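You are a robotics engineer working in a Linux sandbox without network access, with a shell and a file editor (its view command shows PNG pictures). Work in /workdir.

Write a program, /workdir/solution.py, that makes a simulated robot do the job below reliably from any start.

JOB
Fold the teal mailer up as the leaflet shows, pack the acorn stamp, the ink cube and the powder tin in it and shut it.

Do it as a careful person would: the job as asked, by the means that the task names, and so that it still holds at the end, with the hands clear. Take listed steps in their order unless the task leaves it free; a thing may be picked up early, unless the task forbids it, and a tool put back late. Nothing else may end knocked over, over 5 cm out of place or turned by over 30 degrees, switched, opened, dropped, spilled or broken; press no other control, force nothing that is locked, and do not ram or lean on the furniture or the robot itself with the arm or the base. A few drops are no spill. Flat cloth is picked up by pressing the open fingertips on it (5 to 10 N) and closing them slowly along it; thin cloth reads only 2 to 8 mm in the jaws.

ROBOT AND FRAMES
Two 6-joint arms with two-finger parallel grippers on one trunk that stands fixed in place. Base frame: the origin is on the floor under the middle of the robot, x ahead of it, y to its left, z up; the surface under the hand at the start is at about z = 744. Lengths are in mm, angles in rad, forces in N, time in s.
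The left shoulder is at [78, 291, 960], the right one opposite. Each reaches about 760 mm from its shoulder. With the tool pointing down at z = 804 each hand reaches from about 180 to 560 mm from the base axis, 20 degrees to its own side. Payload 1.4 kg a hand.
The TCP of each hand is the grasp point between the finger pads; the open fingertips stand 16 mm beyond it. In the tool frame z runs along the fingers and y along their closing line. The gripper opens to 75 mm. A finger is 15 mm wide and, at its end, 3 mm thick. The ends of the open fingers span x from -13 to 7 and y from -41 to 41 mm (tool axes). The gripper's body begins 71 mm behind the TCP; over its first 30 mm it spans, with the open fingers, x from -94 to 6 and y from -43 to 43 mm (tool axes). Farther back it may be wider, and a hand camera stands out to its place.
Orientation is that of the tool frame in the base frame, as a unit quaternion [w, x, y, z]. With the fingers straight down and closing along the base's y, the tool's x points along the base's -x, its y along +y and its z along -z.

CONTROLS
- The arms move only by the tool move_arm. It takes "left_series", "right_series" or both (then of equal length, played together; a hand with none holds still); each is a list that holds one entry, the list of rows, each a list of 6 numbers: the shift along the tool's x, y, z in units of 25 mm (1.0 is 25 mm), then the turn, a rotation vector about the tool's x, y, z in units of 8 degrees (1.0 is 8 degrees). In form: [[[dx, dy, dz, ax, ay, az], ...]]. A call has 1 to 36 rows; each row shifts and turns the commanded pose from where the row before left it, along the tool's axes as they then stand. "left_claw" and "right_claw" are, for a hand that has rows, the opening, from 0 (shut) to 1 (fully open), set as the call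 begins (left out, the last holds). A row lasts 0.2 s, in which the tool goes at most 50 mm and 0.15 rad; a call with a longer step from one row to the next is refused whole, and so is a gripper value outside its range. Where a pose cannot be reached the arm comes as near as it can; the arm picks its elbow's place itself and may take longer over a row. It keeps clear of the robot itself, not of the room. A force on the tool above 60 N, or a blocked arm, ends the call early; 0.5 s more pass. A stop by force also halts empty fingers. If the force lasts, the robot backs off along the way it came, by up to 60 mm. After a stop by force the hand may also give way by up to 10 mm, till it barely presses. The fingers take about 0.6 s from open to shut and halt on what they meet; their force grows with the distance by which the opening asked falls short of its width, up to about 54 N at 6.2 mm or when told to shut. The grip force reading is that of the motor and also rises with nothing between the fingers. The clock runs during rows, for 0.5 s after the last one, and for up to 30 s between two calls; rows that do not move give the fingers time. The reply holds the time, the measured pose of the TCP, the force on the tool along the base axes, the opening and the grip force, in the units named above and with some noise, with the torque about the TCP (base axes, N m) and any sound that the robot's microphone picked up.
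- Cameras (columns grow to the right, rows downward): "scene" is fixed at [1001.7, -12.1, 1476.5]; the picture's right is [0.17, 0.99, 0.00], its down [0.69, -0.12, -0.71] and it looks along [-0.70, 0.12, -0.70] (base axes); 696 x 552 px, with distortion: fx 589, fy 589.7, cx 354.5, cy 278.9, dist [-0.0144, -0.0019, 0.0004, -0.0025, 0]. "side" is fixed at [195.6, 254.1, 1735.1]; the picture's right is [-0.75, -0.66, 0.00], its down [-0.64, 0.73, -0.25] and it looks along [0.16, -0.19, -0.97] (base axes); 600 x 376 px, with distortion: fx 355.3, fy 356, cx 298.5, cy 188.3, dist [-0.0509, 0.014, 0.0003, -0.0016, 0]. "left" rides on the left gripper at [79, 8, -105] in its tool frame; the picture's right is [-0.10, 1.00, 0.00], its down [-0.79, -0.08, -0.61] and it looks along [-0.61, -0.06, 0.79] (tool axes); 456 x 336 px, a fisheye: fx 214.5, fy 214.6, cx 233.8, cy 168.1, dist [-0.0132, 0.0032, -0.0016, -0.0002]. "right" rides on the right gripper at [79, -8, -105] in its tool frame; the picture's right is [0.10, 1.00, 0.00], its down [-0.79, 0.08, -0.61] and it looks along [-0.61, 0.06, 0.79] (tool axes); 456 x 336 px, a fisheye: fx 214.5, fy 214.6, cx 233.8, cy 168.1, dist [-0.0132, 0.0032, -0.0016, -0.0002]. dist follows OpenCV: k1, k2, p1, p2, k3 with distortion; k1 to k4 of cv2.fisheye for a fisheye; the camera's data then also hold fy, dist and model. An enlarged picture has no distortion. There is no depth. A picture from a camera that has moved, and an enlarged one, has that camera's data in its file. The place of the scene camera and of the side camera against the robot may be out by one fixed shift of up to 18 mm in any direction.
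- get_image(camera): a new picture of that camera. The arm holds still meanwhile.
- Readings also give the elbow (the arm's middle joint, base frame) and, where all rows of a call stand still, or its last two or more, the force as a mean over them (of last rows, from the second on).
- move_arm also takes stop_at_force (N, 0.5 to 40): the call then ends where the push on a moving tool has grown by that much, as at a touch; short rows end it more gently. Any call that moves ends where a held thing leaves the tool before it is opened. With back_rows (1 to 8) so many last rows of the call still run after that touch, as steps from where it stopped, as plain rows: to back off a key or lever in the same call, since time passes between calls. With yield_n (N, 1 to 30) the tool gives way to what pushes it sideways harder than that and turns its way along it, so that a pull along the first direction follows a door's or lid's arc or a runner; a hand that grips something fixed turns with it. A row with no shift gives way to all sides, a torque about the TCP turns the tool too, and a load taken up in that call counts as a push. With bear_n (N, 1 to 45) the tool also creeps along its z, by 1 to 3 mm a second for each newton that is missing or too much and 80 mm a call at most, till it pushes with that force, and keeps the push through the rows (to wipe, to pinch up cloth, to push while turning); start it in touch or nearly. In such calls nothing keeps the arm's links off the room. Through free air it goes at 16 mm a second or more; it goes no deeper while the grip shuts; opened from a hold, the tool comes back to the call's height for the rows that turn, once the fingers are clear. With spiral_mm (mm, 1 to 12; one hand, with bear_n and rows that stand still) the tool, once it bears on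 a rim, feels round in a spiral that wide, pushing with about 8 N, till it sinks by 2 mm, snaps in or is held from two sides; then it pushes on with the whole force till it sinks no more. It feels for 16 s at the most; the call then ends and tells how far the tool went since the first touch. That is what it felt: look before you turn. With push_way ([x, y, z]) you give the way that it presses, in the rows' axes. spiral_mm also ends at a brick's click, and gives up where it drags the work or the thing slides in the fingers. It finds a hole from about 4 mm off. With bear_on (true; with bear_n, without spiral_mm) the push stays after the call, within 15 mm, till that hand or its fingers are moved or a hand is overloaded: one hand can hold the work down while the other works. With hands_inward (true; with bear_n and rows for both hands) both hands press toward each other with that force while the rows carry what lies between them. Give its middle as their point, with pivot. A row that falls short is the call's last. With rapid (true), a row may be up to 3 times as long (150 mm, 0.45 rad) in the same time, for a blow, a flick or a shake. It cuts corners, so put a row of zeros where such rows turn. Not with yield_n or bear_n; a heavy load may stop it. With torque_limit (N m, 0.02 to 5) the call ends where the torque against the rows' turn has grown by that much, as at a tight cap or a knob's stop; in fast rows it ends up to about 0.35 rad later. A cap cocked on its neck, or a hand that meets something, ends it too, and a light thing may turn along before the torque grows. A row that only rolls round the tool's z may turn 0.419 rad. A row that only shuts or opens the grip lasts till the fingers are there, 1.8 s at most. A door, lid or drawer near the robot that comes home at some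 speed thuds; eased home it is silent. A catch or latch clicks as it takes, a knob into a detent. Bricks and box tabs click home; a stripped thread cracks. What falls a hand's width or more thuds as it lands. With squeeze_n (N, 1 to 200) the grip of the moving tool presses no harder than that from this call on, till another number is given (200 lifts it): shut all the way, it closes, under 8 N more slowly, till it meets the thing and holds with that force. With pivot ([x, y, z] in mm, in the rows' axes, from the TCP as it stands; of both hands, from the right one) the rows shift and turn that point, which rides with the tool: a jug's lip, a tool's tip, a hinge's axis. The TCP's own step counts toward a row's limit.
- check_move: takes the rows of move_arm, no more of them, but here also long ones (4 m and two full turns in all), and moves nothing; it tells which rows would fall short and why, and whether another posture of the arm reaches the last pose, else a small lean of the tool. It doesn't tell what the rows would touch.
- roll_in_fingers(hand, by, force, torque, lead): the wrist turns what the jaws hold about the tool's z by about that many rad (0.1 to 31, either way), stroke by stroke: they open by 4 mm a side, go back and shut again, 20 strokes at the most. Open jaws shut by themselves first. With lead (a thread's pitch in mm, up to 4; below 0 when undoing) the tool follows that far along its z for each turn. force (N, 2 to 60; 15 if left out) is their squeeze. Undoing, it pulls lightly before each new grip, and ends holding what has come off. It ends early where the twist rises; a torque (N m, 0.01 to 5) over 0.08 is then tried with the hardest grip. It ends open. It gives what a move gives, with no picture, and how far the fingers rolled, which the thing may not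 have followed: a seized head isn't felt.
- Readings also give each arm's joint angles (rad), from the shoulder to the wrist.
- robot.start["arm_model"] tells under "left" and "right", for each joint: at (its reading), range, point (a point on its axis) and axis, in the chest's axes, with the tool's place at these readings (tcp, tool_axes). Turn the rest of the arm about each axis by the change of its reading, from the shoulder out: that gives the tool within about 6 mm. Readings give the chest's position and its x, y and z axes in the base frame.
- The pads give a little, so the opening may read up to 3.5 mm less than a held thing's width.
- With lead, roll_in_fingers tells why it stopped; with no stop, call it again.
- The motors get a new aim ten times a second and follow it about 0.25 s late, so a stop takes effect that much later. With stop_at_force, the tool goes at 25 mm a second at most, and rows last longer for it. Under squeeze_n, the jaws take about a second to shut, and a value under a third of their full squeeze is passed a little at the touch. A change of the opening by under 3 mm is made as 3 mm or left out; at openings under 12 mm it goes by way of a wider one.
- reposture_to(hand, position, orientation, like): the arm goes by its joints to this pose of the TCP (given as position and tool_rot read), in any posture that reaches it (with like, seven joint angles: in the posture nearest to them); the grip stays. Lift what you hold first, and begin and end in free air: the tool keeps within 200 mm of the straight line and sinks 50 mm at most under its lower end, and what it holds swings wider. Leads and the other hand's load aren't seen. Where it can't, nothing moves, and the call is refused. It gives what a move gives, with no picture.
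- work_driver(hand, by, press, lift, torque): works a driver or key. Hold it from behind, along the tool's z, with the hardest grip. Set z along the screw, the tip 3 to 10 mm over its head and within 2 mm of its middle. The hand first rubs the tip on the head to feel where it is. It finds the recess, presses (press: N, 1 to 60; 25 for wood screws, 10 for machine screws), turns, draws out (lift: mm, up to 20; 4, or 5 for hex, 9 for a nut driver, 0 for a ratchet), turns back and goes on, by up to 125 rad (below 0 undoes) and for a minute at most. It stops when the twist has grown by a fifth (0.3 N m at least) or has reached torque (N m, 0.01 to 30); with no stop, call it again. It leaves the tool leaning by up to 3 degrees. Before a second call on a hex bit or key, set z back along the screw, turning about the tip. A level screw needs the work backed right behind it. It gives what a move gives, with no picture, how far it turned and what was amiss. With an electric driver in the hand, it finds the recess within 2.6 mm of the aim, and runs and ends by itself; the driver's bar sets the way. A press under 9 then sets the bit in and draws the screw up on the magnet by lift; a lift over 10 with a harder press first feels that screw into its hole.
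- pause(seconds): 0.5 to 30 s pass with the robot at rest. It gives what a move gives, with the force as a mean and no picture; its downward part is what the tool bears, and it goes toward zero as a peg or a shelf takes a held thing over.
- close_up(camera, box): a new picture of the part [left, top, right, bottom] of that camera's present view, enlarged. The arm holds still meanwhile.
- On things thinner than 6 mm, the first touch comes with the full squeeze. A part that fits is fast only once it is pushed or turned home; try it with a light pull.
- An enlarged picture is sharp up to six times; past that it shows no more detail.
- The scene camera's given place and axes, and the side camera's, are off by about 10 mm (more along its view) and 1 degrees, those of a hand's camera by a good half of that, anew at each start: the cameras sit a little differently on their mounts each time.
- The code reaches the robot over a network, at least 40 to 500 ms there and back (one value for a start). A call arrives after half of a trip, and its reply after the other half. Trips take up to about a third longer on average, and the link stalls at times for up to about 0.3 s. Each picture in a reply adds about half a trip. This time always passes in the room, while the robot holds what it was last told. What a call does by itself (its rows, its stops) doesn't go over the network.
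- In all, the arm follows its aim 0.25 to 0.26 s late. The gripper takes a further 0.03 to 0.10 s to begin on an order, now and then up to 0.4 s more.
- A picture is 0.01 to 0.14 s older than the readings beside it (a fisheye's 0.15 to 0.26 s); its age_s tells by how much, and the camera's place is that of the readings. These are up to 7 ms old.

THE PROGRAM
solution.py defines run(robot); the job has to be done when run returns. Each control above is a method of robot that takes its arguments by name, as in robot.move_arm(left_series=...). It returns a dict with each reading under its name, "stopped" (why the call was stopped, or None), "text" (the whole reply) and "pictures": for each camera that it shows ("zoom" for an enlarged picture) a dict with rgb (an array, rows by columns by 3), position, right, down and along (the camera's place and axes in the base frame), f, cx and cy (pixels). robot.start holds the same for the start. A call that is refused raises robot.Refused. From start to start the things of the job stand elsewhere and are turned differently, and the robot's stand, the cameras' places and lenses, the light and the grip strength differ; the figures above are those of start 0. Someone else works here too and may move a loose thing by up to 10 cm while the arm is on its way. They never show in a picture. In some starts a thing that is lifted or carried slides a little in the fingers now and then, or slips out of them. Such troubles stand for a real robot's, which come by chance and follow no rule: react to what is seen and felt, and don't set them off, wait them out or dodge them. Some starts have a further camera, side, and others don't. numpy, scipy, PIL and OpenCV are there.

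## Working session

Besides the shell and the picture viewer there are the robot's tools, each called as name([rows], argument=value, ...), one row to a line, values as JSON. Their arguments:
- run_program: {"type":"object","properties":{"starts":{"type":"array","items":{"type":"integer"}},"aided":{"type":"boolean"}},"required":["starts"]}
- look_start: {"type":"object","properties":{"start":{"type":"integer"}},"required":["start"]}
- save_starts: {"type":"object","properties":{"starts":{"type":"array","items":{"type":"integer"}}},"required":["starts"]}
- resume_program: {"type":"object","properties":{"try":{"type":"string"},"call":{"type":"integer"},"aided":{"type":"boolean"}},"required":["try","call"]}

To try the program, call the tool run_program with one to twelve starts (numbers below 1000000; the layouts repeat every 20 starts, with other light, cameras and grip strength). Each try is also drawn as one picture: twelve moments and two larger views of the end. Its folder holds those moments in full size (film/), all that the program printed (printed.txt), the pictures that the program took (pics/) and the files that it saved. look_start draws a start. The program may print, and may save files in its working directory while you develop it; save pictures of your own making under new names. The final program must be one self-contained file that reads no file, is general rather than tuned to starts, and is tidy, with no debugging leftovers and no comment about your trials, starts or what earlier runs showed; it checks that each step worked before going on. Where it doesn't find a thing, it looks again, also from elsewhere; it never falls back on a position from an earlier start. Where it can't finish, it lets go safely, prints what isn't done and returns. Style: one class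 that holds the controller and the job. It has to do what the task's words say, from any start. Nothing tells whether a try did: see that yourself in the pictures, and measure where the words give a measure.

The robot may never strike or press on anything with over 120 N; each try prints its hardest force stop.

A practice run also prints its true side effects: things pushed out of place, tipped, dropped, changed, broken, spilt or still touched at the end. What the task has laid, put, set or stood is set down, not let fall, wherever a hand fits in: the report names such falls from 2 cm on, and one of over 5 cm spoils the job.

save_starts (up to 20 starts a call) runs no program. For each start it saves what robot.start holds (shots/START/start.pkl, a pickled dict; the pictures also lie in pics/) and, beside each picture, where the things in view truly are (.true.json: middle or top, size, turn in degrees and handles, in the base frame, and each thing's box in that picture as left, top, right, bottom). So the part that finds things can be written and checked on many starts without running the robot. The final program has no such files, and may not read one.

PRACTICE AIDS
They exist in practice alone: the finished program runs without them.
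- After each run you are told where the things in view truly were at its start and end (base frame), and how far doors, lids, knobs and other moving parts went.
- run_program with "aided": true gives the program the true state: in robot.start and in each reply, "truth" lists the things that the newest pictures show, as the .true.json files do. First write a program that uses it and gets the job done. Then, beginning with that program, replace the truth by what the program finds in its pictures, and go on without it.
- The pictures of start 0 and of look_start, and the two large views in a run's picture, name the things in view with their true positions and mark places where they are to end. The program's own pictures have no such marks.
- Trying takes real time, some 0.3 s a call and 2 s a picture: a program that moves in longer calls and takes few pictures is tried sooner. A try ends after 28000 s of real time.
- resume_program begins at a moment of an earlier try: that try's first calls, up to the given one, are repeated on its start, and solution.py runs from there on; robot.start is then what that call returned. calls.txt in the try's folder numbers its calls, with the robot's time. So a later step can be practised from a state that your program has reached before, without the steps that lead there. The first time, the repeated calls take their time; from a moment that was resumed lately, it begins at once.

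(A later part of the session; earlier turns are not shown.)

run_program(starts=[160,161,164,167,169,170,174,175], aided=true)

```text
start 160: the program ran to its end; ended at 875 s after 475 calls; force stops 0; side effects: none; picture: runs/092_start160/film.png
truly, at the start (base frame, mm): teal mailer middle [340.0, 232.0, 746.0], turned -64.0 degrees; acorn stamp middle [431.0, -208.0, 763.0], turned -124.0 degrees; teal mailer inside top [343.0, 234.0, 747.0], turned -64.0 degrees; ink cube middle [370.0, -162.0, 761.0], turned -138.0 degrees; powder tin middle [315.0, -108.0, 761.0], turned -120.0 degrees; teal mailer front wall middle [265.0, 196.0, 746.0], turned to 0.0 degrees (shut 90.0, open 0.0); teal mailer back wall middle [414.0, 269.0, 746.0], turned to -0.0 degrees (shut 90.0, open 0.0); teal mailer right outer wall middle [395.0, 120.0, 746.0], turned to -0.0 degrees (shut 90.0, open 0.0); teal mailer right front ear middle [317.0, 92.0, 746.0], turned to -0.0 degrees (shut 90.0, open 0.0); teal mailer right back ear middle [464.0, 164.0, 746.0], turned to 0.0 degrees (shut 90.0, open 0.0); teal mailer right wall top middle [409.0, 91.0, 746.0], turned to 0.0 degrees (shut 90.0, open 0.0); teal mailer left outer wall middle [285.0, 345.0, 746.0], turned to -0.0 degrees (shut 90.0, open 0.0); teal mailer left front ear middle [215.0, 301.0, 746.0], turned to -0.0 degrees (shut 90.0, open 0.0); teal mailer left back ear middle [362.0, 373.0, 746.0], turned to 0.0 degrees (shut 90.0, open 0.0); teal mailer right inner wall middle [423.0, 63.0, 746.0], turned to 0.0 degrees (shut 90.0, open 0.0); teal mailer left wall top middle [270.0, 374.0, 746.0], turned to 0.0 degrees (shut 90.0, open 0.0)
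truly, at the end (base frame, mm): teal mailer middle [377.0, 124.0, 746.0], turned -85.0 degrees; acorn stamp middle [376.0, 174.0, 757.0], turned -86.0 degrees; teal mailer inside top [381.0, 124.0, 747.0], turned -85.0 degrees; ink cube middle [379.0, 125.0, 756.0], turned -86.0 degrees; powder tin middle [383.0, 80.0, 756.0], turned -60.0 degrees; teal mailer left wall top middle [369.0, 216.0, 804.0], turned to 84.2 degrees (shut 90.0, open 0.0); teal mailer left front ear middle [338.0, 213.0, 774.0], turned to 89.5 degrees (shut 90.0, open 0.0); teal mailer left outer wall middle [368.0, 220.0, 775.0], turned to 89.5 degrees (shut 90.0, open 0.0); teal mailer left inner wall middle [369.0, 213.0, 776.0], turned to 95.0 degrees (shut 90.0, open 0.0); teal mailer left lid wing middle [370.0, 209.0, 780.0], turned to 88.9 degrees (shut 90.0, open 0.0); stamp set parts board middle [372.0, -159.0, 748.0], turned -130.0 degrees; teal mailer left back ear middle [398.0, 219.0, 773.0], turned to 89.5 degrees (shut 90.0, open 0.0); teal mailer lid middle [378.0, 124.0, 801.0], turned to 91.5 degrees (shut 90.0, open 0.0); teal mailer front wall middle [323.0, 119.0, 775.0], turned to 89.3 degrees (shut 90.0, open 0.0); teal mailer tuck flap middle [326.0, 119.0, 774.0], turned to 88.1 degrees (shut 90.0, open 0.0); teal mailer back wall middle [430.0, 129.0, 775.0], turned to 91.1 degrees (shut 90.0, open 0.0)
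truly, parts that move: teal mailer front wall turns from 90 (shut) to 0 (open) degrees: 0 at the start, 0 to 160.8 on the way, 89.3 at the end; teal mailer back wall turns from 90 (shut) to 0 (open) degrees: -0 at the start, -0 to 161 on the way, 91.1 at the end; teal mailer right outer wall turns from 90 (shut) to 0 (open) degrees: -0 at the start, -0 to 90.4 on the way, 89.6 at the end; teal mailer right front ear turns from 90 (shut) to 0 (open) degrees: -0 at the start, -76.6 to 170.2 on the way, 89.5 at the end; teal mailer right back ear turns from 90 (shut) to 0 (open) degrees: 0 at the start, -77.9 to 167.1 on the way, 89.5 at the end; teal mailer right wall top turns from 90 (shut) to 0 (open) degrees: 0 at the start, 0 to 152.9 on the way, 90.3 at the end; teal mailer left outer wall turns from 90 (shut) to 0 (open) degrees: -0 at the start, -0 to 90.4 on the way, 89.5 at the end; teal mailer left front ear turns from 90 (shut) to 0 (open) degrees: -0 at the start, -76.6 to 170.7 on the way, 89.5 at the end
 1594#475 R 420 -130 194 e 0 0 3 F 1 3 1 g10 | 
OK to 18 call 475 clock 875.2

start 161: the program ran to its end; ended at 796 s after 477 calls; force stops 0; side effects: none; picture: runs/092_start161/film.png
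truly, at the start (base frame, mm): teal mailer middle [273.0, 65.0, 748.0], turned -84.0 degrees; acorn stamp middle [418.0, -196.0, 765.0], turned 77.0 degrees; teal mailer inside top [277.0, 65.0, 750.0], turned -84.0 degrees; ink cube middle [488.0, -216.0, 764.0], turned 63.0 degrees; powder tin middle [555.0, -246.0, 763.0], turned 81.0 degrees; teal mailer back wall middle [356.0, 73.0, 748.0], turned to -0.0 degrees (shut 90.0, open 0.0); teal mailer left back ear middle [343.0, 188.0, 748.0], turned to 0.0 degrees (shut 90.0, open 0.0); teal mailer lid middle [437.0, 81.0, 748.0], turned to -0.0 degrees (shut 90.0, open 0.0); teal mailer left outer wall middle [261.0, 189.0, 748.0], turned to -0.0 degrees (shut 90.0, open 0.0); teal mailer right back ear middle [366.0, -43.0, 748.0], turned to 0.0 degrees (shut 90.0, open 0.0); teal mailer front wall middle [191.0, 57.0, 748.0], turned to 0.0 degrees (shut 90.0, open 0.0); teal mailer left lid wing middle [427.0, 186.0, 748.0], turned to 0.0 degrees (shut 90.0, open 0.0); teal mailer right outer wall middle [285.0, -60.0, 748.0], turned to -0.0 degrees (shut 90.0, open 0.0); teal mailer left wall top middle [258.0, 221.0, 748.0], turned to 0.0 degrees (shut 90.0, open 0.0); teal mailer right lid wing middle [448.0, -24.0, 748.0], turned to 0.0 degrees (shut 90.0, open 0.0); teal mailer left front ear middle [181.0, 172.0, 748.0], turned to -0.0 degrees (shut 90.0, open 0.0)
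truly, at the end (base frame, mm): teal mailer middle [371.0, 121.0, 748.0], turned -89.0 degrees; acorn stamp middle [371.0, 74.0, 760.0], turned -179.0 degrees; teal mailer inside top [375.0, 121.0, 750.0], turned -89.0 degrees; ink cube middle [372.0, 116.0, 759.0], turned -179.0 degrees; powder tin middle [363.0, 162.0, 758.0], turned 167.0 degrees; teal mailer left wall top middle [369.0, 214.0, 807.0], turned to 83.9 degrees (shut 90.0, open 0.0); teal mailer left front ear middle [338.0, 213.0, 776.0], turned to 89.5 degrees (shut 90.0, open 0.0); teal mailer left outer wall middle [369.0, 217.0, 778.0], turned to 89.5 degrees (shut 90.0, open 0.0); teal mailer left inner wall middle [369.0, 210.0, 779.0], turned to 95.4 degrees (shut 90.0, open 0.0); teal mailer left lid wing middle [370.0, 206.0, 783.0], turned to 88.9 degrees (shut 90.0, open 0.0); teal mailer left back ear middle [399.0, 214.0, 776.0], turned to 89.5 degrees (shut 90.0, open 0.0); stamp set parts board middle [487.0, -219.0, 751.0], turned 71.0 degrees; teal mailer lid middle [371.0, 121.0, 804.0], turned to 91.3 degrees (shut 90.0, open 0.0); teal mailer front wall middle [316.0, 120.0, 777.0], turned to 89.2 degrees (shut 90.0, open 0.0); teal mailer tuck flap middle [319.0, 120.0, 776.0], turned to 88.2 degrees (shut 90.0, open 0.0); teal mailer back wall middle [424.0, 122.0, 778.0], turned to 91.2 degrees (shut 90.0, open 0.0)
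truly, parts that move: teal mailer back wall turns from 90 (shut) to 0 (open) degrees: -0 at the start, -0.1 to 160.7 on the way, 91.2 at the end; teal mailer left back ear turns from 90 (shut) to 0 (open) degrees: 0 at the start, -77.2 to 166.8 on the way, 89.5 at the end; teal mailer lid turns from 90 (shut) to 0 (open) degrees: -0 at the start, -61.3 to 91.3 on the way, 91.3 at the end; teal mailer left outer wall turns from 90 (shut) to 0 (open) degrees: -0 at the start, -0 to 90.4 on the way, 89.5 at the end; teal mailer right back ear turns from 90 (shut) to 0 (open) degrees: 0 at the start, -77.2 to 161.5 on the way, 89.5 at the end; teal mailer front wall turns from 90 (shut) to 0 (open) degrees: 0 at the start, 0 to 159.7 on the way, 89.2 at the end; teal mailer left lid wing turns from 90 (shut) to 0 (open) degrees: 0 at the start, -1.1 to 119.7 on the way, 88.9 at the end; teal mailer right outer wall turns from 90 (shut) to 0 (open) degrees: -0 at the start, -0 to 90.4 on the way, 89.5 at the end
 1594#477 R 432 -106 190 e -2 -1 1 F -1 1 0 g10 | 
OK to 18 call 477 clock 795.8

start 164: the program ran to its end; ended at 876 s after 523 calls; force stops 0; side effects: none; picture: runs/092_start164/film.png
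truly, at the start (base frame, mm): teal mailer middle [251.0, 174.0, 749.0], turned -63.0 degrees; acorn stamp middle [490.0, -180.0, 766.0], turned -143.0 degrees; teal mailer inside top [255.0, 176.0, 750.0], turned -63.0 degrees; ink cube middle [449.0, -119.0, 764.0], turned -157.0 degrees; powder tin middle [418.0, -51.0, 765.0], turned -139.0 degrees; teal mailer back wall middle [325.0, 212.0, 749.0], turned to -0.0 degrees (shut 90.0, open 0.0); teal mailer lid middle [397.0, 250.0, 749.0], turned to -0.0 degrees (shut 90.0, open 0.0); teal mailer right inner wall middle [338.0, 6.0, 749.0], turned to 0.0 degrees (shut 90.0, open 0.0); teal mailer right back ear middle [377.0, 108.0, 749.0], turned to 0.0 degrees (shut 90.0, open 0.0); teal mailer right lid wing middle [446.0, 156.0, 749.0], turned to 0.0 degrees (shut 90.0, open 0.0); stamp set parts board middle [453.0, -116.0, 752.0], turned -149.0 degrees; teal mailer right wall top middle [323.0, 34.0, 749.0], turned to 0.0 degrees (shut 90.0, open 0.0); teal mailer left back ear middle [271.0, 315.0, 749.0], turned to 0.0 degrees (shut 90.0, open 0.0); teal mailer right outer wall middle [308.0, 63.0, 749.0], turned to -0.0 degrees (shut 90.0, open 0.0); teal mailer left lid wing middle [349.0, 344.0, 749.0], turned to 0.0 degrees (shut 90.0, open 0.0); teal mailer tuck flap middle [466.0, 285.0, 749.0], turned to -0.0 degrees (shut 90.0, open 0.0)
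truly, at the end (base frame, mm): teal mailer middle [346.0, 173.0, 749.0], turned -85.0 degrees; acorn stamp middle [340.0, 217.0, 760.0], turned -86.0 degrees; teal mailer inside top [350.0, 173.0, 750.0], turned -85.0 degrees; teal mailer left wall top middle [338.0, 265.0, 807.0], turned to 94.2 degrees (shut 90.0, open 0.0); teal mailer left outer wall middle [337.0, 268.0, 778.0], turned to 89.6 degrees (shut 90.0, open 0.0); teal mailer left front ear middle [307.0, 262.0, 777.0], turned to 89.5 degrees (shut 90.0, open 0.0); teal mailer left lid wing middle [339.0, 258.0, 783.0], turned to 88.2 degrees (shut 90.0, open 0.0); teal mailer left inner wall middle [338.0, 262.0, 778.0], turned to 85.7 degrees (shut 90.0, open 0.0); teal mailer left back ear middle [367.0, 268.0, 776.0], turned to 89.5 degrees (shut 90.0, open 0.0); teal mailer lid middle [347.0, 173.0, 804.0], turned to 91.3 degrees (shut 90.0, open 0.0); teal mailer front wall middle [292.0, 168.0, 778.0], turned to 89.2 degrees (shut 90.0, open 0.0); teal mailer tuck flap middle [295.0, 168.0, 777.0], turned to 88.3 degrees (shut 90.0, open 0.0); stamp set parts board middle [451.0, -114.0, 752.0], turned -147.0 degrees; teal mailer back wall middle [399.0, 178.0, 778.0], turned to 91.2 degrees (shut 90.0, open 0.0); teal mailer right wall top middle [355.0, 80.0, 807.0], turned to 86.2 degrees (shut 90.0, open 0.0); teal mailer right lid wing middle [355.0, 88.0, 783.0], turned to 89.0 degrees (shut 90.0, open 0.0)
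truly, parts that move: teal mailer back wall turns from 90 (shut) to 0 (open) degrees: -0 at the start, -0 to 161.5 on the way, 91.2 at the end; teal mailer lid turns from 90 (shut) to 0 (open) degrees: -0 at the start, -62.8 to 91.3 on the way, 91.3 at the end; teal mailer right inner wall turns from 90 (shut) to 0 (open) degrees: 0 at the start, -2.5 to 108.1 on the way, 93 at the end; teal mailer right back ear turns from 90 (shut) to 0 (open) degrees: 0 at the start, -78.9 to 166.7 on the way, 89.5 at the end; teal mailer right lid wing turns from 90 (shut) to 0 (open) degrees: 0 at the start, -0.1 to 172 on the way, 89 at the end; teal mailer right wall top turns from 90 (shut) to 0 (open) degrees: 0 at the start, -0.4 to 153 on the way, 86.2 at the end; teal mailer left back ear turns from 90 (shut) to 0 (open) degrees: 0 at the start, -78.9 to 167.1 on the way, 89.5 at the end; teal mailer right outer wall turns from 90 (shut) to 0 (open) degrees: -0 at the start, -0 to 90.4 on the way, 89.5 at the end
 1594#523 R 468 -75 187 e 1 2 -1 F 0 2 2 g10 | 
OK to 18 call 523 clock 876.2

start 167: the program ran to its end; ended at 845 s after 510 calls; force stops 0; side effects: none; picture: runs/092_start167/film.png
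truly, at the start (base frame, mm): teal mailer middle [297.0, 283.0, 734.0], turned -55.0 degrees; acorn stamp middle [312.0, -212.0, 750.0], turned -160.0 degrees; teal mailer inside top [301.0, 285.0, 736.0], turned -55.0 degrees; ink cube middle [289.0, -139.0, 750.0], turned -174.0 degrees; powder tin middle [278.0, -63.0, 750.0], turned -156.0 degrees; stamp set parts board middle [293.0, -138.0, 736.0], turned -166.0 degrees; teal mailer right outer wall middle [369.0, 180.0, 734.0], turned to -0.0 degrees (shut 90.0, open 0.0); teal mailer front wall middle [229.0, 236.0, 734.0], turned to 0.0 degrees (shut 90.0, open 0.0); teal mailer right front ear middle [296.0, 141.0, 734.0], turned to -0.0 degrees (shut 90.0, open 0.0); teal mailer back wall middle [366.0, 330.0, 734.0], turned to -0.0 degrees (shut 90.0, open 0.0); teal mailer right wall top middle [387.0, 153.0, 734.0], turned to 0.0 degrees (shut 90.0, open 0.0); teal mailer right back ear middle [431.0, 234.0, 734.0], turned to 0.0 degrees (shut 90.0, open 0.0); teal mailer right inner wall middle [405.0, 127.0, 734.0], turned to 0.0 degrees (shut 90.0, open 0.0); teal mailer left outer wall middle [226.0, 385.0, 734.0], turned to -0.0 degrees (shut 90.0, open 0.0); teal mailer left front ear middle [164.0, 332.0, 734.0], turned to -0.0 degrees (shut 90.0, open 0.0); teal mailer lid middle [433.0, 376.0, 734.0], turned to -0.0 degrees (shut 90.0, open 0.0)
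truly, at the end (base frame, mm): teal mailer middle [388.0, 128.0, 734.0], turned -87.0 degrees; acorn stamp middle [391.0, 85.0, 746.0], turned -88.0 degrees; teal mailer inside top [392.0, 128.0, 736.0], turned -87.0 degrees; ink cube middle [388.0, 136.0, 745.0], turned -177.0 degrees; powder tin middle [387.0, 183.0, 745.0], turned -147.0 degrees; teal mailer left wall top middle [383.0, 221.0, 793.0], turned to 82.1 degrees (shut 90.0, open 0.0); stamp set parts board middle [304.0, -133.0, 736.0], turned -167.0 degrees; teal mailer left front ear middle [352.0, 219.0, 762.0], turned to 89.5 degrees (shut 90.0, open 0.0); teal mailer left outer wall middle [383.0, 224.0, 763.0], turned to 89.6 degrees (shut 90.0, open 0.0); teal mailer left inner wall middle [383.0, 217.0, 765.0], turned to 97.1 degrees (shut 90.0, open 0.0); teal mailer left lid wing middle [384.0, 213.0, 769.0], turned to 88.9 degrees (shut 90.0, open 0.0); teal mailer left back ear middle [413.0, 222.0, 761.0], turned to 89.5 degrees (shut 90.0, open 0.0); teal mailer lid middle [388.0, 128.0, 790.0], turned to 91.4 degrees (shut 90.0, open 0.0); teal mailer front wall middle [333.0, 125.0, 763.0], turned to 89.3 degrees (shut 90.0, open 0.0); teal mailer tuck flap middle [336.0, 125.0, 762.0], turned to 88.2 degrees (shut 90.0, open 0.0); teal mailer back wall middle [441.0, 131.0, 763.0], turned to 91.1 degrees (shut 90.0, open 0.0)
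truly, parts that move: teal mailer right outer wall turns from 90 (shut) to 0 (open) degrees: -0 at the start, -0 to 90 on the way, 89.6 at the end; teal mailer front wall turns from 90 (shut) to 0 (open) degrees: 0 at the start, 0 to 160.9 on the way, 89.3 at the end; teal mailer right front ear turns from 90 (shut) to 0 (open) degrees: -0 at the start, -76.9 to 170.9 on the way, 89.5 at the end; teal mailer back wall turns from 90 (shut) to 0 (open) degrees: -0 at the start, -0.1 to 160.9 on the way, 91.1 at the end; teal mailer right wall top turns from 90 (shut) to 0 (open) degrees: 0 at the start, 0 to 146.6 on the way, 94.6 at the end; teal mailer right back ear turns from 90 (shut) to 0 (open) degrees: 0 at the start, -77.6 to 166.4 on the way, 89.5 at the end; teal mailer right inner wall turns from 90 (shut) to 0 (open) degrees: 0 at the start, 0 to 110.5 on the way, 85.6 at the end; teal mailer left outer wall turns from 90 (shut) to 0 (open) degrees: -0 at the start, -0 to 90.4 on the way, 89.6 at the end
 1594#510 R 424 -104 198 e 0 1 -1 F 0 0 -2 g10 | 
OK to 18 call 510 clock 845.2

start 169: the program ran to its end; ended at 937 s after 552 calls; force stops 0; side effects: none; picture: runs/092_start169/film.png
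truly, at the start (base frame, mm): teal mailer middle [414.0, 271.0, 741.0], turned -37.0 degrees; acorn stamp middle [613.0, -116.0, 757.0], turned -112.0 degrees; teal mailer inside top [417.0, 274.0, 742.0], turned -37.0 degrees; ink cube middle [541.0, -82.0, 756.0], turned -126.0 degrees; powder tin middle [474.0, -39.0, 756.0], turned -108.0 degrees; teal mailer front wall middle [365.0, 205.0, 741.0], turned to 0.0 degrees (shut 90.0, open 0.0); teal mailer left front ear middle [273.0, 275.0, 741.0], turned to -0.0 degrees (shut 90.0, open 0.0); teal mailer left outer wall middle [314.0, 346.0, 741.0], turned to -0.0 degrees (shut 90.0, open 0.0); teal mailer left wall top middle [288.0, 366.0, 741.0], turned to 0.0 degrees (shut 90.0, open 0.0); teal mailer left inner wall middle [263.0, 385.0, 741.0], turned to 0.0 degrees (shut 90.0, open 0.0); teal mailer right front ear middle [459.0, 136.0, 741.0], turned to -0.0 degrees (shut 90.0, open 0.0); teal mailer back wall middle [464.0, 338.0, 741.0], turned to -0.0 degrees (shut 90.0, open 0.0); teal mailer left back ear middle [370.0, 406.0, 741.0], turned to 0.0 degrees (shut 90.0, open 0.0); teal mailer right outer wall middle [515.0, 196.0, 741.0], turned to -0.0 degrees (shut 90.0, open 0.0); teal mailer right wall top middle [540.0, 177.0, 741.0], turned to 0.0 degrees (shut 90.0, open 0.0); teal mailer right back ear middle [556.0, 267.0, 741.0], turned to 0.0 degrees (shut 90.0, open 0.0)
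truly, at the end (base frame, mm): teal mailer middle [369.0, 187.0, 741.0], turned -88.0 degrees; acorn stamp middle [370.0, 243.0, 752.0], turned -2.0 degrees; teal mailer inside top [373.0, 188.0, 742.0], turned -88.0 degrees; ink cube middle [368.0, 195.0, 751.0], turned -89.0 degrees; powder tin middle [369.0, 147.0, 751.0], turned -48.0 degrees; teal mailer left wall top middle [366.0, 280.0, 799.0], turned to 94.1 degrees (shut 90.0, open 0.0); teal mailer left front ear middle [335.0, 279.0, 769.0], turned to 89.5 degrees (shut 90.0, open 0.0); teal mailer left outer wall middle [365.0, 283.0, 770.0], turned to 89.6 degrees (shut 90.0, open 0.0); teal mailer left lid wing middle [367.0, 273.0, 775.0], turned to 88.2 degrees (shut 90.0, open 0.0); teal mailer left inner wall middle [366.0, 277.0, 770.0], turned to 85.8 degrees (shut 90.0, open 0.0); teal mailer left back ear middle [395.0, 281.0, 768.0], turned to 89.5 degrees (shut 90.0, open 0.0); teal mailer lid middle [370.0, 188.0, 796.0], turned to 91.5 degrees (shut 90.0, open 0.0); teal mailer front wall middle [315.0, 185.0, 770.0], turned to 89.4 degrees (shut 90.0, open 0.0); teal mailer tuck flap middle [318.0, 185.0, 769.0], turned to 88.0 degrees (shut 90.0, open 0.0); teal mailer back wall middle [423.0, 190.0, 770.0], turned to 91.0 degrees (shut 90.0, open 0.0); teal mailer right wall top middle [373.0, 95.0, 800.0], turned to 75.7 degrees (shut 90.0, open 0.0)
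truly, parts that move: teal mailer front wall turns from 90 (shut) to 0 (open) degrees: 0 at the start, 0 to 159.4 on the way, 89.4 at the end; teal mailer left front ear turns from 90 (shut) to 0 (open) degrees: -0 at the start, -71.2 to 169.2 on the way, 89.5 at the end; teal mailer left outer wall turns from 90 (shut) to 0 (open) degrees: -0 at the start, -0.1 to 90.4 on the way, 89.6 at the end; teal mailer left wall top turns from 90 (shut) to 0 (open) degrees: 0 at the start, 0 to 143.3 on the way, 94.1 at the end; teal mailer left inner wall turns from 90 (shut) to 0 (open) degrees: 0 at the start, 0 to 109.7 on the way, 85.8 at the end; teal mailer right front ear turns from 90 (shut) to 0 (open) degrees: -0 at the start, -71.2 to 170.7 on the way, 89.5 at the end; teal mailer back wall turns from 90 (shut) to 0 (open) degrees: -0 at the start, -0.1 to 161.3 on the way, 91 at the end; teal mailer left back ear turns from 90 (shut) to 0 (open) degrees: 0 at the start, -78.9 to 167.7 on the way, 89.5 at the end
 1594#552 R 492 -90 194 e 0 -1 0 F 0 3 0 g10 | 
OK to 18 call 552 clock 937.3

start 170: the program ran to its end; ended at 723 s after 389 calls; force stops 0; side effects: none; picture: runs/092_start170/film.png
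truly, at the start (base frame, mm): teal mailer middle [282.0, 106.0, 736.0], turned -75.0 degrees; acorn stamp middle [470.0, -327.0, 752.0], turned -150.0 degrees; teal mailer inside top [286.0, 107.0, 737.0], turned -75.0 degrees; ink cube middle [437.0, -263.0, 751.0], turned -164.0 degrees; powder tin middle [414.0, -194.0, 750.0], turned -146.0 degrees; teal mailer right outer wall middle [314.0, -14.0, 736.0], turned to -0.0 degrees (shut 90.0, open 0.0); teal mailer right front ear middle [233.0, -27.0, 736.0], turned to -0.0 degrees (shut 90.0, open 0.0); teal mailer right wall top middle [322.0, -46.0, 736.0], turned to 0.0 degrees (shut 90.0, open 0.0); teal mailer front wall middle [202.0, 85.0, 736.0], turned to 0.0 degrees (shut 90.0, open 0.0); teal mailer right inner wall middle [330.0, -76.0, 736.0], turned to 0.0 degrees (shut 90.0, open 0.0); teal mailer right back ear middle [391.0, 15.0, 736.0], turned to 0.0 degrees (shut 90.0, open 0.0); teal mailer back wall middle [363.0, 128.0, 736.0], turned to -0.0 degrees (shut 90.0, open 0.0); teal mailer right lid wing middle [469.0, 46.0, 736.0], turned to 0.0 degrees (shut 90.0, open 0.0); teal mailer left front ear middle [174.0, 198.0, 736.0], turned to -0.0 degrees (shut 90.0, open 0.0); teal mailer left outer wall middle [250.0, 227.0, 736.0], turned to -0.0 degrees (shut 90.0, open 0.0); teal mailer lid middle [441.0, 148.0, 736.0], turned to -0.0 degrees (shut 90.0, open 0.0)
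truly, at the end (base frame, mm): teal mailer middle [349.0, 86.0, 736.0], turned -76.0 degrees; acorn stamp middle [470.0, -327.0, 752.0], turned -150.0 degrees; teal mailer inside top [353.0, 86.0, 737.0], turned -76.0 degrees; ink cube middle [437.0, -263.0, 751.0], turned -164.0 degrees; powder tin middle [414.0, -194.0, 750.0], turned -146.0 degrees; teal mailer left lid wing middle [407.0, 208.0, 839.0], turned to 1.2 degrees (shut 90.0, open 0.0); teal mailer left wall top middle [317.0, 214.0, 785.0], turned to 33.7 degrees (shut 90.0, open 0.0); stamp set parts board middle [441.0, -261.0, 738.0], turned -156.0 degrees; teal mailer left inner wall middle [324.0, 187.0, 794.0], turned to 82.1 degrees (shut 90.0, open 0.0); teal mailer left outer wall middle [322.0, 196.0, 759.0], turned to 52.0 degrees (shut 90.0, open 0.0); teal mailer left back ear middle [358.0, 185.0, 765.0], turned to 84.0 degrees (shut 90.0, open 0.0); teal mailer left front ear middle [298.0, 169.0, 763.0], turned to 88.4 degrees (shut 90.0, open 0.0); teal mailer right inner wall middle [393.0, -98.0, 736.0], turned to -0.0 degrees (shut 90.0, open 0.0); teal mailer right wall top middle [386.0, -67.0, 736.0], turned to 0.1 degrees (shut 90.0, open 0.0); teal mailer tuck flap middle [472.0, 116.0, 904.0], turned to -0.0 degrees (shut 90.0, open 0.0); teal mailer lid middle [432.0, 106.0, 838.0], turned to -28.1 degrees (shut 90.0, open 0.0)
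truly, parts that move: teal mailer right outer wall turns from 90 (shut) to 0 (open) degrees: -0 at the start, -0 to 3.8 on the way, 0.1 at the end; teal mailer right front ear turns from 90 (shut) to 0 (open) degrees: -0 at the start, -77.3 to 170.5 on the way, 88.8 at the end; teal mailer right wall top turns from 90 (shut) to 0 (open) degrees: 0 at the start, 0 to 0.1 on the way, 0.1 at the end; teal mailer front wall turns from 90 (shut) to 0 (open) degrees: 0 at the start, 0 to 161 on the way, 91.4 at the end; teal mailer right inner wall turns from 90 (shut) to 0 (open) degrees: 0 at the start, 0 to 0 on the way, -0 at the end; teal mailer right back ear turns from 90 (shut) to 0 (open) degrees: 0 at the start, -75 to 167.5 on the way, 86.1 at the end; teal mailer back wall turns from 90 (shut) to 0 (open) degrees: -0 at the start, -0 to 160.1 on the way, 86.2 at the end; teal mailer right lid wing turns from 90 (shut) to 0 (open) degrees: 0 at the start, 0 to 0.3 on the way, 0.1 at the end
 1594#388 R 361 -152 200 e -1 1 1 F 0 0 -2 g10 | 
FAILED 10 roll the left side ["10:the tabs didn't click", "10:the tabs didn't click", "10:the tabs didn't click"]

start 174: the program ran to its end; ended at 835 s after 470 calls; force stops 0; side effects: none; picture: runs/092_start174/film.png
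truly, at the start (base frame, mm): teal mailer middle [374.0, 121.0, 737.0], turned -84.0 degrees; acorn stamp middle [485.0, -214.0, 753.0], turned 34.0 degrees; teal mailer inside top [378.0, 121.0, 738.0], turned -84.0 degrees; ink cube middle [522.0, -275.0, 751.0], turned 20.0 degrees; powder tin middle [549.0, -341.0, 752.0], turned 38.0 degrees; teal mailer front wall middle [292.0, 112.0, 737.0], turned to 0.0 degrees (shut 90.0, open 0.0); teal mailer right front ear middle [305.0, -3.0, 737.0], turned to -0.0 degrees (shut 90.0, open 0.0); teal mailer right outer wall middle [387.0, -3.0, 737.0], turned to -0.0 degrees (shut 90.0, open 0.0); teal mailer right wall top middle [390.0, -36.0, 737.0], turned to 0.0 degrees (shut 90.0, open 0.0); teal mailer left front ear middle [280.0, 228.0, 737.0], turned to -0.0 degrees (shut 90.0, open 0.0); teal mailer right inner wall middle [394.0, -67.0, 737.0], turned to 0.0 degrees (shut 90.0, open 0.0); teal mailer back wall middle [457.0, 130.0, 737.0], turned to -0.0 degrees (shut 90.0, open 0.0); teal mailer right back ear middle [467.0, 14.0, 737.0], turned to 0.0 degrees (shut 90.0, open 0.0); teal mailer left outer wall middle [361.0, 245.0, 737.0], turned to -0.0 degrees (shut 90.0, open 0.0); stamp set parts board middle [518.0, -277.0, 739.0], turned 28.0 degrees; teal mailer left wall top middle [357.0, 277.0, 737.0], turned to 0.0 degrees (shut 90.0, open 0.0)
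truly, at the end (base frame, mm): teal mailer middle [376.0, 129.0, 737.0], turned -91.0 degrees; acorn stamp middle [377.0, 91.0, 748.0], turned 90.0 degrees; teal mailer inside top [380.0, 129.0, 738.0], turned -91.0 degrees; ink cube middle [376.0, 135.0, 747.0], turned 90.0 degrees; powder tin middle [374.0, 181.0, 747.0], turned 133.0 degrees; teal mailer left wall top middle [378.0, 221.0, 795.0], turned to 84.9 degrees (shut 90.0, open 0.0); teal mailer left front ear middle [347.0, 222.0, 765.0], turned to 89.5 degrees (shut 90.0, open 0.0); teal mailer left outer wall middle [378.0, 225.0, 766.0], turned to 89.5 degrees (shut 90.0, open 0.0); teal mailer left inner wall middle [377.0, 218.0, 767.0], turned to 94.4 degrees (shut 90.0, open 0.0); teal mailer left lid wing middle [378.0, 214.0, 771.0], turned to 88.9 degrees (shut 90.0, open 0.0); teal mailer left back ear middle [407.0, 221.0, 764.0], turned to 89.5 degrees (shut 90.0, open 0.0); stamp set parts board middle [519.0, -276.0, 739.0], turned 28.0 degrees; teal mailer lid middle [376.0, 129.0, 792.0], turned to 91.4 degrees (shut 90.0, open 0.0); teal mailer front wall middle [321.0, 130.0, 766.0], turned to 89.3 degrees (shut 90.0, open 0.0); teal mailer tuck flap middle [324.0, 130.0, 765.0], turned to 88.1 degrees (shut 90.0, open 0.0); teal mailer back wall middle [429.0, 128.0, 766.0], turned to 91.1 degrees (shut 90.0, open 0.0)
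truly, parts that move: teal mailer front wall turns from 90 (shut) to 0 (open) degrees: 0 at the start, -0.1 to 161.3 on the way, 89.3 at the end; teal mailer right front ear turns from 90 (shut) to 0 (open) degrees: -0 at the start, -78.2 to 170 on the way, 89.5 at the end; teal mailer right outer wall turns from 90 (shut) to 0 (open) degrees: -0 at the start, -0 to 90.3 on the way, 89.6 at the end; teal mailer right wall top turns from 90 (shut) to 0 (open) degrees: 0 at the start, 0 to 109.1 on the way, 83.5 at the end; teal mailer left front ear turns from 90 (shut) to 0 (open) degrees: -0 at the start, -78.2 to 171.2 on the way, 89.5 at the end; teal mailer right inner wall turns from 90 (shut) to 0 (open) degrees: 0 at the start, 0 to 110.5 on the way, 95.7 at the end; teal mailer back wall turns from 90 (shut) to 0 (open) degrees: -0 at the start, -0 to 159.6 on the way, 91.1 at the end; teal mailer right back ear turns from 90 (shut) to 0 (open) degrees: 0 at the start, -73.4 to 167.3 on the way, 89.5 at the end
 1594#470 R 432 -70 193 e 0 -1 -1 F 1 -2 -1 g10 | 
OK to 18 call 470 clock 834.7

start 175: the program ran to its end; ended at 819 s after 503 calls; force stops 0; side effects: none; picture: runs/092_start175/film.png
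truly, at the start (base frame, mm): teal mailer middle [312.0, 124.0, 735.0], turned -78.0 degrees; acorn stamp middle [291.0, -231.0, 752.0], turned 81.0 degrees; teal mailer inside top [316.0, 125.0, 737.0], turned -78.0 degrees; ink cube middle [362.0, -245.0, 751.0], turned 67.0 degrees; powder tin middle [430.0, -270.0, 751.0], turned 85.0 degrees; stamp set parts board middle [361.0, -249.0, 738.0], turned 75.0 degrees; teal mailer right front ear middle [257.0, -6.0, 735.0], turned to -0.0 degrees (shut 90.0, open 0.0); teal mailer right outer wall middle [338.0, 2.0, 735.0], turned to -0.0 degrees (shut 90.0, open 0.0); teal mailer front wall middle [231.0, 107.0, 735.0], turned to 0.0 degrees (shut 90.0, open 0.0); teal mailer right wall top middle [345.0, -29.0, 735.0], turned to 0.0 degrees (shut 90.0, open 0.0); teal mailer right inner wall middle [352.0, -60.0, 735.0], turned to 0.0 degrees (shut 90.0, open 0.0); teal mailer right back ear middle [416.0, 28.0, 735.0], turned to 0.0 degrees (shut 90.0, open 0.0); teal mailer back wall middle [393.0, 142.0, 735.0], turned to -0.0 degrees (shut 90.0, open 0.0); teal mailer left front ear middle [208.0, 221.0, 735.0], turned to -0.0 degrees (shut 90.0, open 0.0); teal mailer left outer wall middle [286.0, 247.0, 735.0], turned to -0.0 degrees (shut 90.0, open 0.0); teal mailer right lid wing middle [496.0, 56.0, 735.0], turned to 0.0 degrees (shut 90.0, open 0.0)
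truly, at the end (base frame, mm): teal mailer middle [356.0, 137.0, 735.0], turned -98.0 degrees; acorn stamp middle [349.0, 98.0, 747.0], turned 82.0 degrees; teal mailer inside top [360.0, 136.0, 737.0], turned -98.0 degrees; ink cube middle [354.0, 143.0, 746.0], turned 173.0 degrees; powder tin middle [361.0, 191.0, 746.0], turned 163.0 degrees; stamp set parts board middle [372.0, -248.0, 738.0], turned 75.0 degrees; teal mailer left wall top middle [369.0, 228.0, 793.0], turned to 89.9 degrees (shut 90.0, open 0.0); teal mailer left front ear middle [339.0, 233.0, 763.0], turned to 89.5 degrees (shut 90.0, open 0.0); teal mailer left outer wall middle [370.0, 232.0, 765.0], turned to 89.5 degrees (shut 90.0, open 0.0); teal mailer left lid wing middle [369.0, 221.0, 770.0], turned to 88.2 degrees (shut 90.0, open 0.0); teal mailer left inner wall middle [369.0, 225.0, 765.0], turned to 90.0 degrees (shut 90.0, open 0.0); teal mailer left back ear middle [399.0, 224.0, 763.0], turned to 89.5 degrees (shut 90.0, open 0.0); teal mailer lid middle [357.0, 137.0, 791.0], turned to 91.4 degrees (shut 90.0, open 0.0); teal mailer front wall middle [303.0, 144.0, 764.0], turned to 89.3 degrees (shut 90.0, open 0.0); teal mailer tuck flap middle [306.0, 144.0, 763.0], turned to 88.1 degrees (shut 90.0, open 0.0); teal mailer back wall middle [409.0, 129.0, 765.0], turned to 91.1 degrees (shut 90.0, open 0.0)
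truly, parts that move: teal mailer right front ear turns from 90 (shut) to 0 (open) degrees: -0 at the start, -78.2 to 168.7 on the way, 89.5 at the end; teal mailer right outer wall turns from 90 (shut) to 0 (open) degrees: -0 at the start, -0 to 90.4 on the way, 89.6 at the end; teal mailer front wall turns from 90 (shut) to 0 (open) degrees: 0 at the start, 0 to 161.4 on the way, 89.3 at the end; teal mailer right wall top turns from 90 (shut) to 0 (open) degrees: 0 at the start, 0 to 148.3 on the way, 93.9 at the end; teal mailer right inner wall turns from 90 (shut) to 0 (open) degrees: 0 at the start, 0 to 108.8 on the way, 86.3 at the end; teal mailer right back ear turns from 90 (shut) to 0 (open) degrees: 0 at the start, -77.9 to 165.6 on the way, 89.5 at the end; teal mailer back wall turns from 90 (shut) to 0 (open) degrees: -0 at the start, -0 to 160.9 on the way, 91.1 at the end; teal mailer left front ear turns from 90 (shut) to 0 (open) degrees: -0 at the start, -78.2 to 169.6 on the way, 89.5 at the end
 1594#503 R 441 2 200 e 0 1 0 F 0 -3 -1 g10 | 
OK to 18 call 503 clock 818.6
```

```bash
cd /workdir && for d in runs/092_*; do echo $d $(tail -n 14 $d/out.txt | grep -o ' rlw=[0-9]*\| [lr]wt=[0-9]*\| [lr]iw=[0-9]*\| [AIP][xzt]=[-0-9]*' | tr -d '\n'); done; sed -n '/def crease_side/,/def find_block/p' dev/sol.py; sed -n '/^== 9/,$p' runs/092_start170/out.txt | cut -c1-170 | head -62
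```

```text
runs/092_start160 rwt=90 riw=90 lwt=84 rlw=88 liw=95 Ax=-50 Az=11 Iz=10 Px=44 Pz=10
runs/092_start161 rwt=87 lwt=84 rlw=89 riw=93 liw=95 rwt=87 Ax=47 Az=12 Ix=5 Iz=11 Px=-41 Pz=10
runs/092_start164 riw=93 rlw=89 rwt=86 lwt=94 liw=86 Ax=-44 Az=11 Iz=10 Px=44 Pz=11
runs/092_start167 rwt=95 riw=86 rlw=88 lwt=82 liw=97 Ax=43 Az=12 Ix=-8 Iz=11 Px=-55 Pz=11
runs/092_start169 lwt=94 liw=86 rwt=76 riw=103 rlw=89 Ax=-56 Az=11 Ix=-8 Iz=10 Px=40 Pz=10
runs/092_start170 lwt=54 lwt=56 liw=122 lwt=60 liw=120 lwt=53 liw=122 lwt=47 liw=120 lwt=34 liw=82
runs/092_start174 rwt=84 riw=96 lwt=85 liw=94 rlw=89 Ax=38 Az=11 Ix=-6 Iz=10 Px=-52 Pz=10
runs/092_start175 rwt=94 riw=86 rlw=103 lwt=90 liw=90 Ax=40 Az=12 Ix=-6 Iz=11 Px=-54 Pz=11
    def crease_side(self, hand):
        """Bends the wall's top and its foot further, so that the side stands like a tent."""
        k = SIDE[hand]

        def at(x, z, inward=0, down=0):
            return self.aim((k * x, -8, z), leaning(-10 * k, 20, -Y), vec(-k * inward, 0, -down))

        self.hold_floor(OTHER[hand])
        self.go(hand, at(200, 100), at(190, 60), claw=0)
        self.go(hand, at(150, 58, 2), at(135, 55, 4, 3), at(128, 40, 4, 6), at(130, 25, 5, 8), at(132, 16, 7, 9), step=8)
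        self.go(hand, at(130, 30), at(130, 60), at(160, 75), step=8)
        axes = leaning(-45 * k, 20, -Y)
        self.to(hand, axes, (190 * k, -8, 60), (180 * k, -8, 12))
        follow = partial(self.sweep, hand, axes, TIP, vec(95.7 * k, -8, 0), -k * X, 60)
        follow(20, 92, 14, 2)
        follow(92, 35, 14)
        self.to(hand, axes, (190 * k, -8, 30))
        self.expect({hand + ' outer': 44, hand + ' top': 74, hand + ' inner': 6})
        self.clicks = 0

    def gather(self, hand):
        """Pushes the tent up over the ears with open fingers; says whether it went without catching."""
        k = SIDE[hand]
        first = leaning(-45 * k, 22, -Y)
        outside = partial(self.to, hand, first, tip=pad(first, -k * X, .75), claw=.75)
        outside((230 * k, -10, 120), (215 * k, -10, 28))
        for tilt, claw, x, z in ((45, .75, 128, 28), (40, .72, 113, 37), (37, .7, 105, 39), (35, .7, 98, 40),
                                 (20, .65, 98, 35), (10, .56, 98, 30), (3, .42, 98, 28), (0, .34, 98, 22), (0, .38, 98, 14)):
            axes = leaning(-tilt * k, 15, -Y)
            self.to(hand, axes, (x * k, -5, z), tip=pad(axes, -k * X, claw), step=8, claw=claw)
            if self.load(hand) > 30:
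                outside((150 * k, -10, 50), (215 * k, -10, 80), step=15)
                return False
        return True

    def draw_back_wall(self, hand):
        """Draws the back wall upright by the lid's wing."""
        k = SIDE[hand]
        self.to(hand, leaning(-68 * k, 0, -Y), (200 * k, 130, 135), (115 * k, 130, 130), claw=0)
        self.to(hand, leaning(-68 * k, 0, -Y), (115 * k, 70, 135), (115 * k, 110, 135), (200 * k, 110, 135), step=12)

    def roll_side(self, hand):
        """Gathers the tent between the fingers, squeezes its foot and strokes it down till its tabs click."""
        k, axes = SIDE[hand], leaning(0, 15, -Y)
        if not self.clicks:
            self.hold_floor(OTHER[hand])
            if not self.gather(hand):
                self.draw_back_wall(hand)
                if not self.gather(hand):
                    raise Trouble('the side wall catches on the ears')
            for z in (15, 30, 15, 30):
                if self.claw[hand] < .3:
                    self.to(hand, axes, (92.4 * k, -5, z))
                self.to(hand, axes, *[(92.4 * k, -5, z)] * 3, claw=0)
                self.grip(hand, 0, squeeze_n=10)
                self.go(hand, self.aim((92.4 * k, -5, 5), axes, -22 * Z), step=5)
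                self.to(hand, axes, (92.4 * k, -5, 8), claw=.18, squeeze_n=200)
                if self.clicks:
                    break
            self.to(hand, axes, (92.4 * k, -5, 12), claw=.35)
            self.to(hand, axes, (92.4 * k, -15, 80), (200 * k, -15, 100))
        if not self.clicks:
            raise Trouble("the tabs didn't click")
        self.expect({hand + ' outer': 90, hand + ' top': 88, hand + ' inner': 92, 'front': 90, 'back': 89,
                     hand + ' front ear': 90, hand + ' back ear': 90}, 0)

    # ---- Packing

    def find_block(self, camera, name, xs, ys, ground):
== 9 crease the left side, from call 252
 1137#253 L -192 -7 60 e -2 1 0 F -1 -1 2 g0 | 
 1138#254 L -123 -11 17 e 9 -3 1 F -3 -1 4 g0 | low=11 lwt=13 liw=155
 1139#255 L -160 -9 75 e 0 -1 0 F 1 1 -1 g0 | low=28 lwt=3 liw=81
 1141#256 L -180 -8 12 e 0 0 0 F 0 0 2 g0 GIVE 1 13 | 
 1143#257 L -98 -9 46 e -2 -1 0 F -7 2 1 g0 GIVE 1 11 | lfe=90 low=90 lbe=90
 1144#258 L -137 -8 23 e -1 0 0 F 1 -1 2 g0 GIVE 0 8 | lfe=88 low=44 lbe=84
 1145#259 L -192 -7 31 e -2 1 1 F 1 -1 1 g0 GIVE 1 12 | 
   rfe=89 fw=92 rbe=86 bw=87 lfe=88 low=44 l=-28 lbe=84 lwt=3 liw=81 X=352 Y=90 Z=736 yaw=-76
== 10 roll the left side, from call 260
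 1154#261 L -216 -11 29 e -1 -1 1 F 1 -3 2 g56 GIVE 0 10 | 
 1158#262 L -129 -6 29 e -1 -1 1 F -1 0 0 g56 GIVE 0 9 | low=69 lbe=87 liw=94
 1158#263 L -114 -6 38 e -1 -1 1 F -1 1 -2 g53 | low=67 liw=96
 1158#264 L -108 -6 38 e -3 -1 -1 F -2 1 -1 g53 | low=74
 1158#265 L -101 -5 38 e -3 0 -2 F -1 0 0 g53 | low=84 lbe=89 liw=90
 1158#266 L -99 -5 36 e -1 0 1 F -2 -3 2 g49 | low=86 lwt=5 liw=106
 1158#267 L -100 -5 31 e -2 0 1 F -2 -2 1 g42 | lwt=7 liw=123
 1158#268 L -98 -5 29 e 0 0 1 F 1 3 0 g32 | lfe=90 low=89 liw=135
 1158#269 L -97 -5 24 e 1 0 2 F -1 0 6 g26 | lwt=13 liw=139
 1158#270 L -98 -5 15 e 0 0 1 F 1 0 3 g28 | lwt=20 liw=136
 1182#271 L -92 -4 15 e 0 1 0 F 2 0 -1 g10 | low=91 lwt=51 liw=126
 1183#272 L -93 -4 15 e -1 1 0 F 1 1 1 g8 | lwt=57 liw=123
 1184#273 L -98 -10 8 e -5 -5 3 F -1 -2 47 g8 | lwt=59 liw=121
 1185#274 L -92 -6 7 e 1 -1 -1 F 1 0 0 g13 | lwt=53
 1181#275 L -91 -6 28 e 1 -1 -2 F 2 1 0 g14 | lwt=45 liw=125
 1182#276 L -93 -6 28 e -1 -1 -2 F 2 1 0 g8 | lwt=54
 1183#277 L -93 -6 28 e 0 -1 -2 F 1 1 0 g9 | lwt=56 liw=122
 1184#278 L -95 -8 3 e -3 -3 -2 F 1 0 20 g9 | lwt=59 liw=120
 1185#279 L -91 -7 8 e 1 -2 0 F 1 0 -2 g13 | lwt=53 liw=122
 1181#280 L -91 -6 14 e 1 -1 -1 F 2 0 -6 g13 | lwt=51
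 1182#281 L -93 -6 14 e -1 -1 -1 F 2 1 -5 g8 | lwt=56
 1183#282 L -93 -6 14 e -1 -1 -1 F 3 2 0 g9 | lwt=58
 1184#283 L -95 -8 3 e -3 -3 -2 F 2 0 22 g9 | lwt=60 liw=119
 1185#284 L -91 -5 7 e 2 0 -1 F 0 0 1 g14 | lwt=50 liw=124
 1181#285 L -91 -5 28 e 2 0 -2 F 1 0 -4 g13 | lwt=46
 1182#286 L -93 -6 28 e 0 -1 -2 F 4 4 0 g8 | lwt=54
 1183#287 L -92 -6 28 e 0 -1 -2 F 0 0 0 g9 | lwt=56 liw=122
 1184#288 L -95 -8 4 e -3 -3 -1 F 2 -1 22 g9 | lwt=59 liw=120
 1185#289 L -91 -6 8 e 1 -1 0 F 0 1 -1 g13 | lwt=53 liw=122
 1188#290 L -91 -5 11 e 1 0 -1 F 0 1 -2 g26 | lwt=46
 1189#291 L -199 -15 99 e 1 0 -1 F 0 1 0 g26 | lfe=88 low=52 lwt=33 liw=82
TROUBLE 291 the tabs didn't click
 1590#293 L -199 -15 99 e 0 0 0 F 0 -1 0 g36 | 
 1592#294 L -201 -34 166 e -1 0 -1 F -1 1 -2 g36 | lbe=84
 1594#295 L -315 19 198 e -3 -1 0 F 1 -3 -2 g36 | 
 1590#296 R 27 2 4 e -10 9 12 F 4 -3 17 g10 | 
 1592#297 R 74 -17 136 e 0 -2 -2 F 0 0 -2 g10 | 
 1594#298 R 364 -155 199 e -2 0 0 F 1 3 0 g10 | 
 1602#299 L -132 -20 150 e -2 0 0 F 1 3 0 g36 | 
 1602 look42 L 0.91  d 1 -3 0 0 tip -3 0 0 lfe=85(88) lt=90(33) li=19(82) rfe=83(89)
 1603#301 L -316 20 198 e -1 0 0 F 1 -3 -1 g36 | 
 1174#302 R 23 -2 90 e -2 -2 0 F 2 -5 0 g0 | 
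 1174 look43 R 0.84  d -1 0 0 0 tip 1 1 0 lfe=83(88) lt=90(33) li=19(82) rfe=83(89)
 1174#304 R 24 -1 20 e -1 -1 2 F 0 -1 1 g0 | 
 1174#305 R 35 -9 -8 e 10 -9 -13 F 1 -1 33 g0 | 
 1154#306 L -215 -10 29 e 0 0 1 F 1 -1 2 g56 GIVE 0 11 | 
 1158#307 L -128 -6 28 e 0 -1 0 F 1 -3 2 g56 GIVE 0 10 | 
 1158#308 L -116 -5 36 e -3 0 -1 F 0 2 -4 g53 | low=64 lbe=86
 1158#309 L -108 -5 37 e -3 0 -2 F -1 0 -1 g53 | low=73
 1158#310 L -102 -5 38 e -4 0 -2 F -1 1 -3 g53 | low=82 lbe=88
 1158#311 L -102 -6 35 e -4 -1 0 F -4 -1 2 g49 | 
 1158#312 L -101 -6 30 e -3 -1 0 F -1 -2 0 g42 | lwt=37 liw=96
```

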